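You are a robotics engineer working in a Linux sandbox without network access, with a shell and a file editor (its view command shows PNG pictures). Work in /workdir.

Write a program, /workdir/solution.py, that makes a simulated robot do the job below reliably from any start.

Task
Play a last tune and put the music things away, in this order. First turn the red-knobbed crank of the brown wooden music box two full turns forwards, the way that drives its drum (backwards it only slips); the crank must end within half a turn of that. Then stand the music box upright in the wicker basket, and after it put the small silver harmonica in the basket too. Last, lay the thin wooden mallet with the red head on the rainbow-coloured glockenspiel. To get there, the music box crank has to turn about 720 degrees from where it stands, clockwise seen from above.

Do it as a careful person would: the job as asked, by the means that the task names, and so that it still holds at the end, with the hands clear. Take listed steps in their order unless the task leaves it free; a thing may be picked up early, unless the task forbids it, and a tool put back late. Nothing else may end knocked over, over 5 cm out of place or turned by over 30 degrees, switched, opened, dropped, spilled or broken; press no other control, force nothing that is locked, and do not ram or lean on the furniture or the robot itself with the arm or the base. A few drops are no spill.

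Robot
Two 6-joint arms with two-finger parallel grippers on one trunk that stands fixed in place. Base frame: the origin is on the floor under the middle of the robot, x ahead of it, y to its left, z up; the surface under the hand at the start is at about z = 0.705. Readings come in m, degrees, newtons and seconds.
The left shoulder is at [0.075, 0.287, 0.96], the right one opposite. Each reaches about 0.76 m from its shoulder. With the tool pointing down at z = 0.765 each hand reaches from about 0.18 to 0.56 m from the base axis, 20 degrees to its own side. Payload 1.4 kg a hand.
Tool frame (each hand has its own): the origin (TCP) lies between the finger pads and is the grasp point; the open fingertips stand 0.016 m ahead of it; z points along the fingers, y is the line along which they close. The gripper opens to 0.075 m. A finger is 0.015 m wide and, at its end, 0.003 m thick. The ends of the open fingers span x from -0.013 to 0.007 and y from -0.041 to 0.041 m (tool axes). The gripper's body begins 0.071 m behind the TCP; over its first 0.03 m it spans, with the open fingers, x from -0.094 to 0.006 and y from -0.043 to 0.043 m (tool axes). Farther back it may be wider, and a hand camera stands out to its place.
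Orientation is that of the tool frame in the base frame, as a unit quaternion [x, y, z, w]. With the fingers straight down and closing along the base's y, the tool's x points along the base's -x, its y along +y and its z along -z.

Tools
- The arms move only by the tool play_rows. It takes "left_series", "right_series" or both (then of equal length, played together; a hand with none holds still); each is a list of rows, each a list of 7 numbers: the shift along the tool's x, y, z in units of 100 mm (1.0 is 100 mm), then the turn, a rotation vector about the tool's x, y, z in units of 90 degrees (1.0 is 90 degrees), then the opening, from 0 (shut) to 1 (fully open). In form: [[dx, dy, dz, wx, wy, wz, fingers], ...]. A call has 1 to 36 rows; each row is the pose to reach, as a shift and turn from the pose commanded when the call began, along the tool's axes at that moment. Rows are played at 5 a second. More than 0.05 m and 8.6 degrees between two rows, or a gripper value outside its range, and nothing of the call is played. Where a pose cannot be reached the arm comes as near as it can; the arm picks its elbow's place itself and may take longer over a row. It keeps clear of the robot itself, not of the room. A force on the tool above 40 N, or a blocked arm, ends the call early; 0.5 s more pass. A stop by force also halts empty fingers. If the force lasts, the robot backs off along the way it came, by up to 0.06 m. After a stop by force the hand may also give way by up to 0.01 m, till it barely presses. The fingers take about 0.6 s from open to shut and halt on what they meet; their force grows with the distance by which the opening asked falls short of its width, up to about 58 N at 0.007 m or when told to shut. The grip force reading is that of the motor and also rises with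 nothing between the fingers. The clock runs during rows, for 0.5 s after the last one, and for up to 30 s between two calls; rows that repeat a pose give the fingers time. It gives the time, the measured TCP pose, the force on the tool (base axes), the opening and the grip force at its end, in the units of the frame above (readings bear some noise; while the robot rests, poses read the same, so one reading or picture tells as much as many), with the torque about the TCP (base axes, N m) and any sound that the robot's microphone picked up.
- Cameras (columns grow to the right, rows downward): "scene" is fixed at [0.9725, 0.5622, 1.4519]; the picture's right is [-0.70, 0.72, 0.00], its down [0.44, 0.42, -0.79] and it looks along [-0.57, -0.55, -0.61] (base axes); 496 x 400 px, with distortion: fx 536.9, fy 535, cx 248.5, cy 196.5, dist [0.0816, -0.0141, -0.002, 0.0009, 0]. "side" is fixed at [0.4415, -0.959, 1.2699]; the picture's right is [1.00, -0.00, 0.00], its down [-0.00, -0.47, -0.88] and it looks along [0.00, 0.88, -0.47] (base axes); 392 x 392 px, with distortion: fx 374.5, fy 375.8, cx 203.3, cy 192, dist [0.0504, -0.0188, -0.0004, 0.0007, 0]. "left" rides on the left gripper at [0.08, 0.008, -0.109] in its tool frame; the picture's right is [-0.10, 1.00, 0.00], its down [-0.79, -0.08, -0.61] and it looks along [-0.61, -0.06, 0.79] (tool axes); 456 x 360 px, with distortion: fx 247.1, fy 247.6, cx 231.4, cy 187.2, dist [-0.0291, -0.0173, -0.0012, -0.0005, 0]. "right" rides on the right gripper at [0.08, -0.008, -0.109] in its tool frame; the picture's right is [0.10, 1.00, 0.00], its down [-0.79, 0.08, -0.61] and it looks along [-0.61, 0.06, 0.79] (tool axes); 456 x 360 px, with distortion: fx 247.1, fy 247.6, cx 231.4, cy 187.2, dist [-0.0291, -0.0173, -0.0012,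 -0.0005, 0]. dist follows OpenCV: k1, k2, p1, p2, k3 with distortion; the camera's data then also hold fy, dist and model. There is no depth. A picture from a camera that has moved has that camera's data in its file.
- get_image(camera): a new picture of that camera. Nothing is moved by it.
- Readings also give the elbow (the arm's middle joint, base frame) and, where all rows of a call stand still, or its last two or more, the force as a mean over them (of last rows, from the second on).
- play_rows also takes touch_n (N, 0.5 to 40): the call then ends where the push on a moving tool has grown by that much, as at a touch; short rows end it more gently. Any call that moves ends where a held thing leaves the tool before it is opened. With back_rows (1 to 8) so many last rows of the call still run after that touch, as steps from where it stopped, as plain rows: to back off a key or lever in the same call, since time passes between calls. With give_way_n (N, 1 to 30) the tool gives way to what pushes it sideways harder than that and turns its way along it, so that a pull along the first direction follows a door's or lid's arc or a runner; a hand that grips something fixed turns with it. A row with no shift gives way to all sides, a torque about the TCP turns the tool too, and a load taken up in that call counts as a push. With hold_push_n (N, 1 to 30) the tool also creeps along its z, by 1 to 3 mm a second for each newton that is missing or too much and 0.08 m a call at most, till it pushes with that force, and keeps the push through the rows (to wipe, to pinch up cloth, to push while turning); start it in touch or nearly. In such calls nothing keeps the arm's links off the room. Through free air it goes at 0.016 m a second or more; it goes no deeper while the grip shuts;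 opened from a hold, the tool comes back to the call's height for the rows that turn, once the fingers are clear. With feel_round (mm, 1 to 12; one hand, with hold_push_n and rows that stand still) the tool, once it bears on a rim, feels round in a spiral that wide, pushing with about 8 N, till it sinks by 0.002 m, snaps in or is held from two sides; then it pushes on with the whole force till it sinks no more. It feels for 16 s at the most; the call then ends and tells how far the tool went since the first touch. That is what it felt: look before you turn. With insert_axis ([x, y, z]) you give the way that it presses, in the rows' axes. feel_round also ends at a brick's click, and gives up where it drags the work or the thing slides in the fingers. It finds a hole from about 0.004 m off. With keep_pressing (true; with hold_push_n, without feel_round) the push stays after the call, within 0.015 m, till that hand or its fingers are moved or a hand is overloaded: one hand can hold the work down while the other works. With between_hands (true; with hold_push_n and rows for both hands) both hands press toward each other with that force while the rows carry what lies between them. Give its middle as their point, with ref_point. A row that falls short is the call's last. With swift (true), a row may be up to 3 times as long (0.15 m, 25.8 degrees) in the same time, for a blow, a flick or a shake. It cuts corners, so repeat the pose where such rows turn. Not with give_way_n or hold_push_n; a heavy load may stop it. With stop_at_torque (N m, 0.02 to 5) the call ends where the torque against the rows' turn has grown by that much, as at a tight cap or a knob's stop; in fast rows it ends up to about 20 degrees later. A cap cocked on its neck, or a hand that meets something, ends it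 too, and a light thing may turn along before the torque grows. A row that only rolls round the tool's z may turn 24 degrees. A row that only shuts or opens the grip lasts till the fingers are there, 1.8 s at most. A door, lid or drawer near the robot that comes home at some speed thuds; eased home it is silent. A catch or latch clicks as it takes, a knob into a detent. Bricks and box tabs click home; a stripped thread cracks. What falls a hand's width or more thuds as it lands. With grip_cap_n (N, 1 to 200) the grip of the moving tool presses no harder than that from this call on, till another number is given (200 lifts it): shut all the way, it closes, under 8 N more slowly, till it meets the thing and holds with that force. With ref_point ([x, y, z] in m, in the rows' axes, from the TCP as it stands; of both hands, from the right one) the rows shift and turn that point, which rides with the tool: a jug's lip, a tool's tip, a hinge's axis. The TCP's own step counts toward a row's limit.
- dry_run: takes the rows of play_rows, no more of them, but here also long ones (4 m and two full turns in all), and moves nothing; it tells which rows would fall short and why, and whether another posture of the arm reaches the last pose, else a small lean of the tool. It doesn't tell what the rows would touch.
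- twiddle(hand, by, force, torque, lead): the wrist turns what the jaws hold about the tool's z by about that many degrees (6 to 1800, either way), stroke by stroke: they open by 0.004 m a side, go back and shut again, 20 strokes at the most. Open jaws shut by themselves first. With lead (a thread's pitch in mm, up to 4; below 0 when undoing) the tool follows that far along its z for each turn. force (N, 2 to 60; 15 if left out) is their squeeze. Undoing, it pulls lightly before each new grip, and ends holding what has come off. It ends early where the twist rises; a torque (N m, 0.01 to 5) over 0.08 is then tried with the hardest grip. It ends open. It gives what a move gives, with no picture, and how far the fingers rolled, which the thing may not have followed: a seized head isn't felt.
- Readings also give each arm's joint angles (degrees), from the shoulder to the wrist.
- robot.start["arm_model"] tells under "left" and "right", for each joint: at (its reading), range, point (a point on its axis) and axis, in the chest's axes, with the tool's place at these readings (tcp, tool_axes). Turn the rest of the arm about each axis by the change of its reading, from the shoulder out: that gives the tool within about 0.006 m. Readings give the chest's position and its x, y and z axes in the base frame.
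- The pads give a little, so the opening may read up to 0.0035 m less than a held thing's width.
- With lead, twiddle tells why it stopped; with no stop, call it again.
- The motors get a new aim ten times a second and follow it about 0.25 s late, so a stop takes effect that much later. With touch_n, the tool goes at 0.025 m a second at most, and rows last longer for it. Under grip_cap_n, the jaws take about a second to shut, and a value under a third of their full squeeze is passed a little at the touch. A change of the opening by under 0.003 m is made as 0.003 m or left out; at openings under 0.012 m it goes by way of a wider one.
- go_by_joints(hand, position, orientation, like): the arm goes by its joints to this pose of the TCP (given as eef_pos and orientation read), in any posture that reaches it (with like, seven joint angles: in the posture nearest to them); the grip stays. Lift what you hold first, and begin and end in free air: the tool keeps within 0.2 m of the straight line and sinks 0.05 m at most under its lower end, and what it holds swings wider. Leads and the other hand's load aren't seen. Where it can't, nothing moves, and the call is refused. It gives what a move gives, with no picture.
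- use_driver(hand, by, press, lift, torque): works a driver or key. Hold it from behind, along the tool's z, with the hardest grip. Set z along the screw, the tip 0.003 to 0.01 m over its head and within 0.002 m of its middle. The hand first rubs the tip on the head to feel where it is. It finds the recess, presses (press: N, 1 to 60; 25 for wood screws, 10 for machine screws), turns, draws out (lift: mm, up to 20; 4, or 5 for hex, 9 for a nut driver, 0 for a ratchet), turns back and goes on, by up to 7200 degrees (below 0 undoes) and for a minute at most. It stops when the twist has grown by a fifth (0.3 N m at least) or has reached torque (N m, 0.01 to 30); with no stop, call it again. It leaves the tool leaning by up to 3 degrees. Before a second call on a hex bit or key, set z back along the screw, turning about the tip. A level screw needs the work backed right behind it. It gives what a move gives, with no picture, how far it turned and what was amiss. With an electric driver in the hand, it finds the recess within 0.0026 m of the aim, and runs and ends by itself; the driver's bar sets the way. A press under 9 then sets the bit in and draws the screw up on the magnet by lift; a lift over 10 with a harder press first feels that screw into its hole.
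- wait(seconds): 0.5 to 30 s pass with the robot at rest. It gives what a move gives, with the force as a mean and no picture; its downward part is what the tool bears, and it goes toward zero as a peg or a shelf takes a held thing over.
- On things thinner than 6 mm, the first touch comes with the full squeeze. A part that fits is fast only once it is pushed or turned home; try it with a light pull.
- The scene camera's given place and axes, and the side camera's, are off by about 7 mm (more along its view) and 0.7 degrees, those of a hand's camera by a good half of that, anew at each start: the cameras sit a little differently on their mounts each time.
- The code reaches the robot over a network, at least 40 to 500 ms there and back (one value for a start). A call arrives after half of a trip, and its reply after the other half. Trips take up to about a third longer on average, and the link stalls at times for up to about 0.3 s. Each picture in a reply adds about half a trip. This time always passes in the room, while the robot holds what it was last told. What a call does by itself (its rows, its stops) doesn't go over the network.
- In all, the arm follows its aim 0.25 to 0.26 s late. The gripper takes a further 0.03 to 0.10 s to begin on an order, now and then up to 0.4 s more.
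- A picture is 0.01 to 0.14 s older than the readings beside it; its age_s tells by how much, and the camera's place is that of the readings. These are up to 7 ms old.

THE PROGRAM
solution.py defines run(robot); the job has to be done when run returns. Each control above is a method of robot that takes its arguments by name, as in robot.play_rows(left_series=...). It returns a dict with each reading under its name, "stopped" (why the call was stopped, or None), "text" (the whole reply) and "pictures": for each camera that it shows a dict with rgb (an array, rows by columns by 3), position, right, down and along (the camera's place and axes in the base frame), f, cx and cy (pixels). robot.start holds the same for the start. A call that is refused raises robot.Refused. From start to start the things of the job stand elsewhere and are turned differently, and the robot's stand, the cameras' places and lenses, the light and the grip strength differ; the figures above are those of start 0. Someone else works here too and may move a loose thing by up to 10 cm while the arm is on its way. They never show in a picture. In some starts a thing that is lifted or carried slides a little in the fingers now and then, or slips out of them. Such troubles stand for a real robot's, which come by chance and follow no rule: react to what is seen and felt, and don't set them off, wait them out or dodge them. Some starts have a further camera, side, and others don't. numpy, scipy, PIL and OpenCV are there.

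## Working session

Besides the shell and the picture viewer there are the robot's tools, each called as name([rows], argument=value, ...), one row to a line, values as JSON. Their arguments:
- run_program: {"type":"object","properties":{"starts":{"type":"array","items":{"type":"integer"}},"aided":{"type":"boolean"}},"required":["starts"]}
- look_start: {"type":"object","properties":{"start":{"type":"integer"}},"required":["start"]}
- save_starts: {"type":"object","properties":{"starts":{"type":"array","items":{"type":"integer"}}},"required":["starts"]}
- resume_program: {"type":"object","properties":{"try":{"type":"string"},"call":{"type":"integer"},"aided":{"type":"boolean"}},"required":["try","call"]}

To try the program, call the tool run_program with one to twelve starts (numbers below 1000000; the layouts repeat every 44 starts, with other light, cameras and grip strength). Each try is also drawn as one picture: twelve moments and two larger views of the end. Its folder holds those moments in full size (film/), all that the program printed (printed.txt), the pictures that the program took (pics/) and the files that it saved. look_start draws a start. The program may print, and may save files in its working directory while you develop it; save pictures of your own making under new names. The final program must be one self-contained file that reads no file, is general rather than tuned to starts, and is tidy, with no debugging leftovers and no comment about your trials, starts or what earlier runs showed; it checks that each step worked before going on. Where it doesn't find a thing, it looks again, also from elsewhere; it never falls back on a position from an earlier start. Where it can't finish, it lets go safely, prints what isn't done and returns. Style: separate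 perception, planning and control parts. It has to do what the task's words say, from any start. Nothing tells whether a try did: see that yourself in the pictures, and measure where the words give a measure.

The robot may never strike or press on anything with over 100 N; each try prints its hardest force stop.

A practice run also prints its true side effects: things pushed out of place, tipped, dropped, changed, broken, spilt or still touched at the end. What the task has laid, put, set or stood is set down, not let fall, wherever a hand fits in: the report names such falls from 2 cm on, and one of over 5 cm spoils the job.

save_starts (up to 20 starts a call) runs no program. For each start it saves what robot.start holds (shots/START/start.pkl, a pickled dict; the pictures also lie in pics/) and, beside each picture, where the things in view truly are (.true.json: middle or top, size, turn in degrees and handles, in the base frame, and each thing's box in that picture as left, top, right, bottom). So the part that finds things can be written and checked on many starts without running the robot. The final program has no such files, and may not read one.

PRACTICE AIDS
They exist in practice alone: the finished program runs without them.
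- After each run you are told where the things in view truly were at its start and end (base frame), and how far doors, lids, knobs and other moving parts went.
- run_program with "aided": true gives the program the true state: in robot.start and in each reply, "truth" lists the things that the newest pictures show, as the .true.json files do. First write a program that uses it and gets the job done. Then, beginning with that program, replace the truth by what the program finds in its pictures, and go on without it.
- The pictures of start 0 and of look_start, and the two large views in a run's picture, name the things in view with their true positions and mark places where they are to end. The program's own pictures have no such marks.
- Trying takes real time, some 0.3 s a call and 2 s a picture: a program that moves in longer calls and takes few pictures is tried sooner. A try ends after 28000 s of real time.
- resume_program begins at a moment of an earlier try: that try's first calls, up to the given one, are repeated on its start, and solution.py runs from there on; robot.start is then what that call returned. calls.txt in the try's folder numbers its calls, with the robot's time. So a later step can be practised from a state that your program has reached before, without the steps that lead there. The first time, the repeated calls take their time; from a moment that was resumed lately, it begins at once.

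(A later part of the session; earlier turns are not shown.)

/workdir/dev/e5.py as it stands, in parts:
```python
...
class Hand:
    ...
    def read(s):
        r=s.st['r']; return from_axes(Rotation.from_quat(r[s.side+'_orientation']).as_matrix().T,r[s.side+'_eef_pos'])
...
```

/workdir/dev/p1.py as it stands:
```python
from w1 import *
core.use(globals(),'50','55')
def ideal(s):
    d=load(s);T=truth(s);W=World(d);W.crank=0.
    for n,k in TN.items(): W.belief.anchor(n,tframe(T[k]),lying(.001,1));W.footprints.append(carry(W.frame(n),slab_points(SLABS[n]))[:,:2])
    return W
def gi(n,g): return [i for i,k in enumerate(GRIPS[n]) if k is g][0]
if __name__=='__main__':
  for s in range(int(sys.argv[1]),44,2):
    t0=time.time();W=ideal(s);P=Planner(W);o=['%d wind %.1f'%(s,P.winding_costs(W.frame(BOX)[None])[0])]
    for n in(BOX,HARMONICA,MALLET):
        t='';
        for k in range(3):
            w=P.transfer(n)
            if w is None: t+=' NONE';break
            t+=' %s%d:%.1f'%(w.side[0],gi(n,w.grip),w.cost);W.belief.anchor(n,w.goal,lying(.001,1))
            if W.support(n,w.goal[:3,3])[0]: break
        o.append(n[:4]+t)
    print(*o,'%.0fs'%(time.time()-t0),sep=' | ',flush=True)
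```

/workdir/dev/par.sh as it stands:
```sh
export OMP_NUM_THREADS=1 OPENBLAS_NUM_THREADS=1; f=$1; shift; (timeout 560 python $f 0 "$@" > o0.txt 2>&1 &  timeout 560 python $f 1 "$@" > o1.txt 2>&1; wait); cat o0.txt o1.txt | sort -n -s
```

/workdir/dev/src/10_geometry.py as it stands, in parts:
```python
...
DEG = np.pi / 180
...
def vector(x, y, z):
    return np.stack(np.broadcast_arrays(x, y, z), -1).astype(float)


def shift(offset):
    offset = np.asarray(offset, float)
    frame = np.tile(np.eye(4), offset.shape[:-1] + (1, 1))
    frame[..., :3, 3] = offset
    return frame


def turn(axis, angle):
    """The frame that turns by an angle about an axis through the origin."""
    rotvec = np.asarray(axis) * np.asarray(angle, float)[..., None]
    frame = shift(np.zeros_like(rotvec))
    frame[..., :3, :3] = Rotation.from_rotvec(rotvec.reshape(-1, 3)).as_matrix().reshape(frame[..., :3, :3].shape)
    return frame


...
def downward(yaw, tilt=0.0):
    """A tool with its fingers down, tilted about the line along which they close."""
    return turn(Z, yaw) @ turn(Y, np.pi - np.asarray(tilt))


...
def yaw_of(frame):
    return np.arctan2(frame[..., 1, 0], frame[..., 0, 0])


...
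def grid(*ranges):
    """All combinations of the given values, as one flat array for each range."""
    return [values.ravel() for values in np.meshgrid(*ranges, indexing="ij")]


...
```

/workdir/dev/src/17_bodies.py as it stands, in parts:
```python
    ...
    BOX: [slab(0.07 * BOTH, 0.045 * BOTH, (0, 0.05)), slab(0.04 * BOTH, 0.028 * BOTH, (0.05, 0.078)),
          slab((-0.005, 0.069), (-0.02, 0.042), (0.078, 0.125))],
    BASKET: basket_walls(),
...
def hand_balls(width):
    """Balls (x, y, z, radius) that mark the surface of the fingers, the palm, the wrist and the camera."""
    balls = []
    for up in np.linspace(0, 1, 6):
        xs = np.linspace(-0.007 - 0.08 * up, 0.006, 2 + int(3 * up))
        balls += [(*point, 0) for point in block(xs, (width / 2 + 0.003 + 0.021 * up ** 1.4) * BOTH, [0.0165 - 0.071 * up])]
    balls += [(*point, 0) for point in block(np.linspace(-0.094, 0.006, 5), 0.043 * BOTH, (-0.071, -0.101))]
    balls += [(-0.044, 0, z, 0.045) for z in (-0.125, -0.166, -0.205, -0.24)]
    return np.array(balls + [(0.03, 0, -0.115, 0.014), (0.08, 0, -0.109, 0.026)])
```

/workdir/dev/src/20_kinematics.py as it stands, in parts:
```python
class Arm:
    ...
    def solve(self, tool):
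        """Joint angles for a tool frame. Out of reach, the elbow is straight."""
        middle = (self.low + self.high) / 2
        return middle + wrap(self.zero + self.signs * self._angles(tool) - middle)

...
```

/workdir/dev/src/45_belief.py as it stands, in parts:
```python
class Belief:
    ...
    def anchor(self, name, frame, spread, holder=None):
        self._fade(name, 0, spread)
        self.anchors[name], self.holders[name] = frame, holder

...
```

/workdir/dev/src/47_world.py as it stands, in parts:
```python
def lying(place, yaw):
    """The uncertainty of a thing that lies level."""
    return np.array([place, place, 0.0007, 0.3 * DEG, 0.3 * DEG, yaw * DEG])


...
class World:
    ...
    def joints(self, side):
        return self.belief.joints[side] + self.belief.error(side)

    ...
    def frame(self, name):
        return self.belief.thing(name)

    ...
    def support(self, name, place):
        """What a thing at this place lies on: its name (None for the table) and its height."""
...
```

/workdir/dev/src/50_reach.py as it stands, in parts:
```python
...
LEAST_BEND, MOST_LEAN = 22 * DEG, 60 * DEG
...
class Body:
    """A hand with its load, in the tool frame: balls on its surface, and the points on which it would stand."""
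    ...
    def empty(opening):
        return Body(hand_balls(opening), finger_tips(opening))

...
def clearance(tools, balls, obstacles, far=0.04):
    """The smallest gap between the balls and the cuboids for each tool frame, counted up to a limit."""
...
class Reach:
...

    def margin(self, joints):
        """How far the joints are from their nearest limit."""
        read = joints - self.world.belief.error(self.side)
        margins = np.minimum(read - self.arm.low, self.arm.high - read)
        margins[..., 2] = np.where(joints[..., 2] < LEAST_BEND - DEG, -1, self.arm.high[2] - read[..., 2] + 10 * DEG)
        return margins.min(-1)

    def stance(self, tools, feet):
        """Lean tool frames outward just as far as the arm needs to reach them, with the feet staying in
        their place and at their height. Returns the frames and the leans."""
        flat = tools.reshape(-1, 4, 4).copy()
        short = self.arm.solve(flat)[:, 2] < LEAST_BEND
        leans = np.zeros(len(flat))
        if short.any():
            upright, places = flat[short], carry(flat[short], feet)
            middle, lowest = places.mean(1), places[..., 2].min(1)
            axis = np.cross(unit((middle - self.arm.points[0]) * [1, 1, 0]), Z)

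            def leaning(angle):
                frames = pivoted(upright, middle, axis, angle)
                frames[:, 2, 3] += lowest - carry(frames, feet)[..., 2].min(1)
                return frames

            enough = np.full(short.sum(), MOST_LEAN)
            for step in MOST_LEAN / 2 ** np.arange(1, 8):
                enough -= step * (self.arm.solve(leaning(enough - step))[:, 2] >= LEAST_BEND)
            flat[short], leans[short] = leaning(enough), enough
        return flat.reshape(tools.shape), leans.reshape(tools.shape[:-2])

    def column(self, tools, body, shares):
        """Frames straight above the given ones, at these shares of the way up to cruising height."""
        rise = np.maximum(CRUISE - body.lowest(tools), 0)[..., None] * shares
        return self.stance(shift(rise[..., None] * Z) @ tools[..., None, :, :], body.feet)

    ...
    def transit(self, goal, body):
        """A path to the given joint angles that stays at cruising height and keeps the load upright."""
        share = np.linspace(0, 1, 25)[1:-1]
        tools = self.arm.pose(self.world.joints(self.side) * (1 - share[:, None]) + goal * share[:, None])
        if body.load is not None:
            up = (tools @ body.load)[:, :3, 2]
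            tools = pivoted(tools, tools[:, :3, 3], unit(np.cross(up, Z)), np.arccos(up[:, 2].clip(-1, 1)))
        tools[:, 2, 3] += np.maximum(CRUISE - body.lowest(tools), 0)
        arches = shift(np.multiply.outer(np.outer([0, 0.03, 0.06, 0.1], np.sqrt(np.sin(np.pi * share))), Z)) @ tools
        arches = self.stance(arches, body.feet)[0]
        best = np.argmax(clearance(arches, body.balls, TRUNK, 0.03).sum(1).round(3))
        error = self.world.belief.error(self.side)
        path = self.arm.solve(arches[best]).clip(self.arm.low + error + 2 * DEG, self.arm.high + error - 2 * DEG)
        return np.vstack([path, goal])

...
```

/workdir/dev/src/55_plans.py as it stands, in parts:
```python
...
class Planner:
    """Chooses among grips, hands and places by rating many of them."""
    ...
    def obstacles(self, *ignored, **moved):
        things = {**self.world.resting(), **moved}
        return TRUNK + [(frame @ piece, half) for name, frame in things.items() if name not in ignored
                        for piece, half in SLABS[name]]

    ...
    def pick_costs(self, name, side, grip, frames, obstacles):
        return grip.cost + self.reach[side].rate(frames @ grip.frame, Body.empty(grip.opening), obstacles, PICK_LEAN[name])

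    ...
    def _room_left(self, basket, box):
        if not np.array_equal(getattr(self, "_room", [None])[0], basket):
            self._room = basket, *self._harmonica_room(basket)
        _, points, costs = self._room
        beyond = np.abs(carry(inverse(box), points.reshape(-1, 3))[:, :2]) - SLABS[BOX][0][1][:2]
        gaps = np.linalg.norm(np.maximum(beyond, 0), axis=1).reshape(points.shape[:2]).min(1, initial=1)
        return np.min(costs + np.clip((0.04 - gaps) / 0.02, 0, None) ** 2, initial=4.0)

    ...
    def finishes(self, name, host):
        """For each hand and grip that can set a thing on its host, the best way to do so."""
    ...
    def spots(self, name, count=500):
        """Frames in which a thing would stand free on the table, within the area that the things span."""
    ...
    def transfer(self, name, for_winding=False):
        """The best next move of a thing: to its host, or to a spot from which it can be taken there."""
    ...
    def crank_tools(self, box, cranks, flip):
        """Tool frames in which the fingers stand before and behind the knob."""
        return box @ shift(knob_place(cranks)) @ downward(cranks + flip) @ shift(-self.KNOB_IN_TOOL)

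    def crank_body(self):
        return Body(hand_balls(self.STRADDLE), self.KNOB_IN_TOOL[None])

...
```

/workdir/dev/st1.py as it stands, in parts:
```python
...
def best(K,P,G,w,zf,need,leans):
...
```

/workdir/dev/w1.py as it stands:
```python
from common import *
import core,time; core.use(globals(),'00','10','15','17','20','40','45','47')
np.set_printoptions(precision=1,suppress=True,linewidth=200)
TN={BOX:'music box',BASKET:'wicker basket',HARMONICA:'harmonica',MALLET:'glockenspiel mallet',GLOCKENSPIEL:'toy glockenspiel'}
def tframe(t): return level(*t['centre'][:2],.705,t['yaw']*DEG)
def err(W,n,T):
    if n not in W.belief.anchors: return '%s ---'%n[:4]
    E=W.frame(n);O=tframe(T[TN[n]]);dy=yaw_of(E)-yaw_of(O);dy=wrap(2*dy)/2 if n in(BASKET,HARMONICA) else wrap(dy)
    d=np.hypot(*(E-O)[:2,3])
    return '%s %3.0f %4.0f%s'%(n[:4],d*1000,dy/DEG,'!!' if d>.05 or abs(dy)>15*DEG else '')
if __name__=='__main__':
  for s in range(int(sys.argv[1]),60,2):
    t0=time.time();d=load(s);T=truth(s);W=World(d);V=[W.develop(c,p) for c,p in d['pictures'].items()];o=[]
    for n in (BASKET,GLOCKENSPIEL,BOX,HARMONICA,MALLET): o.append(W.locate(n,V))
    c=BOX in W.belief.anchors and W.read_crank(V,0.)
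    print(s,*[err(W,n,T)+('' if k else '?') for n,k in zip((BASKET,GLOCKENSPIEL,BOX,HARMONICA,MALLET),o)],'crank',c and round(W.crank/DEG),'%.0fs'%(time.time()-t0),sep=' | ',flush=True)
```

```bash
cd /workdir/dev; cat > p2.py <<'E'
from p1 import *
def why(R,tool,body,obs,names=None):
    fr,le=R.column(tool,body,np.linspace(0,1,5));q=R.arm.solve(fr)
    g=[clearance(fr,body.balls,[o]).min() for o in obs]
    return 'lean',(le/DEG).round().tolist(),'marg',(R.margin(q)/DEG).round().tolist(),'gap',round(min(g)*1000),int(np.argmin(g)),(q[0]/DEG).round().tolist()
if __name__=='__main__':
  for s in (0,2,12,13,14,15,25,27,30,32,39,41,42):
    W=ideal(s);P=Planner(W)
    for k in range(2):
        w=P.transfer(BOX);W.belief.anchor(BOX,w.goal,lying(.001,1))
        if W.support(BOX,w.goal[:3,3])[0]: break
    n=HARMONICA;obs=P.obstacles(n)
    pk=[(sd[0],i) for sd in P.reach for i,g in enumerate(GRIPS[n]) if np.isfinite(P.pick_costs(n,sd,g,W.frame(n)[None],obs)[0])]
    f=P.finishes(n,W.frame(BASKET))
    print(s,'picks',pk[:8],'fin',[(w.side[0],gi(n,w.grip),round(w.cost,1)) for w in f][:5],'room',round(P._room_left(W.frame(BASKET),W.frame(BOX)),1),'spots',len(P.spots(n)))
E
python p2.py
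```

```text
0 picks [] fin [('l', 0, np.float64(1.0)), ('l', 1, np.float64(1.4)), ('l', 2, np.float64(1.3)), ('l', 3, np.float64(0.9)), ('l', 4, np.float64(1.6))] room 0.4 spots 500
2 picks [] fin [('l', 11, np.float64(2.3)), ('l', 12, np.float64(1.7)), ('l', 21, np.float64(2.3)), ('l', 22, np.float64(1.7))] room 1.3 spots 500
12 picks [('l', 0), ('l', 1), ('l', 2), ('l', 3), ('l', 4), ('l', 5), ('l', 6), ('l', 7)] fin [] room 0.8 spots 500
13 picks [] fin [('l', 0, np.float64(0.5)), ('l', 1, np.float64(1.2)), ('l', 2, np.float64(1.3)), ('l', 3, np.float64(1.5)), ('l', 5, np.float64(0.4))] room 0.2 spots 500
14 picks [('l', 0), ('l', 1), ('l', 2), ('l', 3), ('l', 5), ('l', 6), ('l', 7), ('l', 8)] fin [] room 0.9 spots 500
15 picks [] fin [('l', 0, np.float64(0.7)), ('l', 1, np.float64(1.0)), ('l', 2, np.float64(1.3)), ('l', 3, np.float64(0.8)), ('l', 4, np.float64(1.0))] room 0.2 spots 500
25 picks [] fin [('l', 0, np.float64(1.0)), ('l', 1, np.float64(1.1)), ('l', 3, np.float64(0.9)), ('l', 5, np.float64(0.8)), ('l', 6, np.float64(1.1))] room 0.2 spots 500
27 picks [('l', 0), ('l', 1), ('l', 2), ('l', 3), ('l', 5), ('l', 6), ('l', 7), ('l', 8)] fin [] room 0.8 spots 500
30 picks [('l', 2), ('l', 6), ('l', 7), ('r', 20)] fin [] room 1.7 spots 500
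32 picks [('l', 0), ('l', 1), ('l', 2), ('l', 3), ('l', 4), ('l', 5), ('l', 6), ('l', 7)] fin [] room 2.1 spots 500
39 picks [] fin [('l', 0, np.float64(0.5)), ('l', 1, np.float64(1.0)), ('l', 2, np.float64(1.3)), ('l', 3, np.float64(0.7)), ('l', 4, np.float64(1.1))] room 0.2 spots 500
41 picks [('l', 0), ('l', 1), ('l', 2), ('l', 5), ('l', 6), ('l', 8), ('l', 11), ('l', 12)] fin [] room 2.0 spots 500
42 picks [('l', 0), ('l', 1), ('l', 2), ('l', 3), ('l', 4), ('l', 5), ('l', 6), ('l', 7)] fin [] room 0.7 spots 500
```

```bash
cd /workdir/dev; sed -i 's/slab((-0.005, 0.069), (-0.02, 0.042), (0.078, 0.125))/slab((0.025, 0.069), (-0.004, 0.026), (0.078, 0.125))/; s/(0.08, 0, -0.109, 0.026)/(0.08, 0, -0.109, 0.022)/' src/17_bodies.py; cat > p3.py <<'E'
from p2 import *
for s in range(44):
    W=ideal(s);P=Planner(W);n=HARMONICA;obs=P.obstacles(n,BOX);H=W.frame(n);o=[]
    for al,sl in((0,0),(0,15),(0,30),(20,0),(35,0),(50,0)):
        x,t,f,a,l=grid(np.arange(-.04,.041,.02),np.radians([-24,-12,0,15,30]),[0,np.pi],np.unique([al*DEG,-al*DEG]),np.unique([sl*DEG,-sl*DEG]))
        T=H@shift(vector(x,0,.02))@turn(X,l)@downward(f+a,t);b=Body.empty(.05);best=(-1,)
        for sd,R in P.reach.items():
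            fr,le=R.column(T,b,np.linspace(0,1,6));ok=(R.margin(R.arm.solve(fr)).min(1)>3*DEG)&(le[:,0]<15*DEG)
            g=np.where(ok,clearance(fr,b.balls,obs).min(1),-1);i=g.argmax();best=max(best,(g[i],sd[0],x[i].round(2),round(t[i]/DEG)))
        o.append('%2.0f'%(best[0]*1000)+' %s %.2f %d'%best[1:] if len(best)>1 else '-')
        if len(o)==1 and best[0]>.025: break
    else: print(s,H[:2,3].round(2).tolist(),round(yaw_of(H)/DEG),*o,sep=' | ')
E
python p3.py
```

```text
0 | [0.26, 0.15] | -14 | -4 l 0.02 0 |  2 l 0.02 0 |  7 l -0.04 -24 |  4 r 0.00 30 | 17 r 0.02 15 | 27 l 0.00 -24
2 | [0.38, 0.49] | 78 | 12 l -0.04 -24 | 23 l -0.04 -24 | 22 l -0.04 -24 | 10 l -0.04 -24 | 18 l -0.04 -24 | 21 l -0.04 -24
4 | [0.33, 0.26] | -94 | 21 l 0.04 -24 | 27 l -0.04 30 | 26 l -0.04 -12 | 24 l 0.04 -24 | 25 l -0.04 -24 | 24 r 0.04 0
13 | [0.28, 0.13] | -159 |  4 l 0.04 -24 |  6 l -0.04 -24 |  3 l -0.04 15 | 21 l 0.04 -24 | 33 l -0.04 -24 | 40 l -0.02 -12
15 | [0.25, 0.38] | -177 | -3 l -0.04 -24 | -2 l -0.04 -24 | -3 l 0.04 -12 | -7 l -0.04 -24 |  0 l -0.04 30 |  4 l -0.04 -24
18 | [0.23, 0.42] | 78 | 20 l 0.00 -24 | 10 l -0.02 0 |  7 l 0.04 -24 | 37 l 0.04 -24 | 39 l 0.04 -24 | 28 l 0.04 -24
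19 | [0.3, 0.13] | -169 | 11 l 0.04 -24 | 21 l 0.04 -24 | 16 l 0.04 -24 | 30 l 0.04 -24 | 38 l 0.02 -12 | 40 r 0.00 -12
25 | [0.3, 0.12] | 39 | 14 l 0.04 -24 |  7 l 0.04 -12 | 11 l 0.04 0 | 29 l 0.02 -24 | 39 l -0.04 -12 | 40 r -0.02 15
29 | [0.24, 0.32] | 85 | 21 l 0.04 -24 | 36 l 0.04 -12 | 36 l 0.04 30 | 31 l 0.04 -24 | 32 l 0.04 -24 | 26 l 0.04 -24
39 | [0.28, 0.23] | 39 |  7 l 0.04 -24 | 20 l 0.02 -12 | 30 l 0.02 -12 | 33 r 0.02 30 | 33 r -0.02 30 | 39 l -0.02 -24
```

```bash
cd /workdir/dev; cat > p3.py <<'E'
from p2 import *
for s in (1,8,12,30,32,34,38,42):
    W=ideal(s);P=Planner(W);B=W.frame(BOX);c=np.arange(0,360,20)*DEG;print(s,B[:2,3].round(2),round(yaw_of(B)/DEG))
    for sd,R in P.reach.items():
        for f in(0,np.pi):
            T=P.crank_tools(B,c,f);b=P.crank_body();fr,le=R.column(T,b,np.linspace(0,1,5));m=R.margin(R.arm.solve(fr)).min(1);g=clearance(fr,b.balls,P.obstacles(BOX)).min(1)
            print('  ',sd[0],' '.join('  J' if m[i]<3*DEG else '  C' if g[i]<.007 else '%3.0f'%(le[i,0]/DEG) for i in range(len(c))))
E
python p3.py
```

```text
1 [ 0.6 -0. ] 90
   l  19   J   J   J   J   J   J  23  29  34  38  40  42  41  39  35  30  25
   l  26  26  26  26  26  26  26  26  26   J   J   J   J   J   J   J  26  26
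   r  36  31  26   J   J   J   J   J   J  21  26  32  37  41  43  44  43  40
   r   J  28  28  28  28  28  28  28  28  28  28  28   J   J   J   J   J   J
8 [ 0.6 -0.1] 115
   l   J   J   J   J   J  26  32  37  41  44  45  45  43  39  34  29  23   J
   l  30  30  30  30  30  30  30   J   J   J   J   J   J   J  30  30  30  30
   r   J   0   J   J   J   J   J   J   J   J   6  10  12  14  13  11   7   3
   r   J   J   J   J   J   J   J   J   J   J   J   J   J   J   J   J   J   J
12 [ 0.5 -0.1] 87
   l   J   J   J   J   J   J   0   J   4   9  12  15  15  14  11   7   1   J
   l   J   J   J   J   J   J   J   J   J   J   J   J   J   J   J   J   J   J
   r   2   J   0   0   J   J   J   J   J   J   0   J   J   4   7   8   8   6
   r   J   0   0   0   0   0   0   0   0   0   0   0   0   J   J   J   J   J
30 [ 0.5 -0.2] -68
   l   J   J   J  57  52  47  41   J   J   J   J   J   J  35  41  47  53  57
   l   J   J   J   J   J  44  43  43  42  42  42  42  42  43  43  44   J   J
   r   0   J   J   2   2   1   J   J   0   0   J   J   J   J   J   J   0   0
   r   0   J   J   J   J   J   J   J   0   0   0   0   0   0   0   0   0   0
32 [0.4 0. ] -79
   l   1   3   4   3   J   J   0   0   0   J   J   J   J   J   0   0   0   J
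   l   J   J   J   J   J   J   0   0   0   0   0   0   0   0   0   0   0   J
   r   0   0   0   0   J   J   J   J   J   0   0   0   0   J   J   J   J   J
   r   0   0   0   J   J   J   J   J   J   J   0   0   0   0   0   0   0   0
34 [0.5 0. ] -158
   l   0   J   0   5   9  11  12  11   9   5   J   J   0   J   J   J   J   J
   l   J   J   J   J   J   J   J   J   J   J   J   J   J   J   J   J   J   J
   r   J   J   J   J   0   0   J   2   5   7   7   6   3   J   0   0   J   J
   r   0   0   0   0   0   0   0   J   J   J   J   J   J   0   0   0   0   0
38 [ 0.5 -0. ] 147
   l   J   J   J   0   J   0   5   8  10  10   8   5   J   J   0   J   J   J
   l   J   J   J   J   J   0   J   J   J   J   J   J   0   J   J   J   J   J
   r   0   J   J   J   J   J   J   0   0   0   J   J   1   0   J   J   0   0
   r   0   0   0   0   0   0   0   0   0   0   J   J   J   J   J   J   0   0
42 [0.4 0. ] -39
   l   7   6   4   J   J   0   0   J   J   J   J   J   J   0   0   J   3   6
   l   J   J   J   J   0   0   0   0   0   0   0   0   0   0   0   J   J   J
   r   2   7  10  13  13  12   9   6   0   J   J   J   J   J   J   J   0   J
   r   J   J   J   J   J   J   J   J   J   J   J   J   J   J   J   J   J   J
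```

```bash
cd /workdir/dev; python - <<'E'
p='/workdir/dev/src/50_reach.py';s=open(p).read()
a=s.index('    def margin(self');b=s.index('    def stance(self')
s=s[:a]+'''    def limits(self):
        error = self.world.belief.error(self.side)
        return self.arm.low + error, self.arm.high + error

    def overstretched(self, joints):
        """Whether the elbow is too straight, or the forearm's end bent down too far."""
        return (joints[..., 2] < LEAST_BEND) | (joints[..., 3] > self.limits()[1][3] - 5 * DEG)

    def margin(self, joints):
        """How far the joints are from the limits that leaning does not relieve; negative if out of reach."""
        low, high = self.limits()
        high[3] = np.inf
        return np.where(self.overstretched(joints), -1, np.minimum(joints - low, high - joints).min(-1))

'''+s[b:]
s=s.replace("short = self.arm.solve(flat)[:, 2] < LEAST_BEND","short = self.overstretched(self.arm.solve(flat))")
s=s.replace("enough -= step * (self.arm.solve(leaning(enough - step))[:, 2] >= LEAST_BEND)","enough -= step * ~self.overstretched(self.arm.solve(leaning(enough - step)))")
s=s.replace("flat[short], leans[short] = leaning(enough), enough","flat[short], leans[short] = leaning(enough + 1e-4), enough")
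s=s.replace('''        error = self.world.belief.error(self.side)
        path = self.arm.solve(arches[best]).clip(self.arm.low + error + 2 * DEG, self.arm.high + error - 2 * DEG)
        return np.vstack([path, goal])''','''        return np.vstack([self.arm.solve(arches[best]), goal])''')
open(p,'w').write(s)
E
python p3.py | head -20; bash par.sh p1.py | cut -c1-22 | paste - - - -
```

```text
1 [ 0.6 -0. ] 90
   l  19   J   J   J   J   J   J  23  29  34  38  40  42  41  39  35  30  25
   l  26  26  26  26  26  26  26  26  26   J   J   J   J   J   J   J  26  26
   r  36  31  26   J   J   J   J   J   J  21  26  32  37  41  43  44  43  40
   r   J  28  28  28  28  28  28  28  28  28  28  28   J   J   J   J   J   J
8 [ 0.6 -0.1] 115
   l   J   J   J   J   J  26  32  37  41  44  45  45  43  39  34  29  23   J
   l  30  30  30  30  30  30  30   J   J   J   J   J   J   J  30  30  30  30
   r   0   0   J   J   J   J   J   J   0   0   6  10  12  14  13  11   7   3
   r   0   0   0   0   0   0   0   0   0   0   J   J   J   J   J   J   J   0
12 [ 0.5 -0.1] 87
   l   J   J   J   J   J   J   0   0   4   9  12  15  15  14  11   7   1   0
   l   0   0   0   0   0   0   0   0   0   J   J   J   J   J   J   0   0   0
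   r   2   0   0   0   J   J   J   J   J   J   0   0   0   4   7   8   8   6
   r   J   0   0   0   0   0   0   0   0   0   0   0   0   J   J   J   J   J
30 [ 0.5 -0.2] -68
   l   J   J   J  57  52  47  41   J   J   J   J   J   J  35  41  47  53  57
   l   J   J   J   J   J  44  43  43  42  42  42  42  42  43  43  44   J   J
   r   0   0   0   2   2   1   0   0   0   0   J   J   J   J   J   J   0   0
   r   0   J   J   J   J   J   J   J   0   0   0   0   0   0   0   0   0   0
0 wind 0.0 | musi l4:0	1 wind inf | musi NONE	2 wind 0.0 | musi l0:0	3 wind 0.0 | musi l4:1
4 wind 0.4 | musi r4:4	5 wind 0.1 | musi l0:1	6 wind 0.3 | musi l0:0	7 wind 0.0 | musi r4:3
8 wind 0.1 | musi r0:4	9 wind 0.0 | musi r4:9	10 wind 1.0 | musi r3:	11 wind 0.0 | musi r3:
12 wind 0.0 | musi l4:	13 wind 0.2 | musi l4:	14 wind 0.0 | musi l0:	15 wind 0.0 | musi l0:
16 wind 0.0 | musi r4:	17 wind 0.5 | musi l0:	18 wind 0.0 | musi l0:	19 wind 0.1 | musi l1:
20 wind 0.0 | musi l7:	21 wind 0.4 | musi r1:	22 wind 0.1 | musi r4:	23 wind 0.9 | musi r3:
24 wind 0.6 | musi r2:	25 wind 0.0 | musi r4:	26 wind 0.1 | musi l0:	27 wind 0.0 | musi r4:
28 wind 0.0 | musi l0:	29 wind 0.0 | musi l4:	30 wind 0.0 | musi r3:	31 wind 0.0 | musi l4:
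32 wind 0.0 | musi l0:	33 wind 0.0 | musi l4:	34 wind 0.0 | musi l4:	35 wind 0.0 | musi l4:
36 wind 0.0 | musi r4:	37 wind 0.0 | musi l0:	38 wind 0.0 | musi r0:	39 wind 1.1 | musi l0:
40 wind 0.5 | musi NON	41 wind 0.0 | musi r2:	42 wind 0.0 | musi l0:	43 wind 0.5 | musi r2:
```

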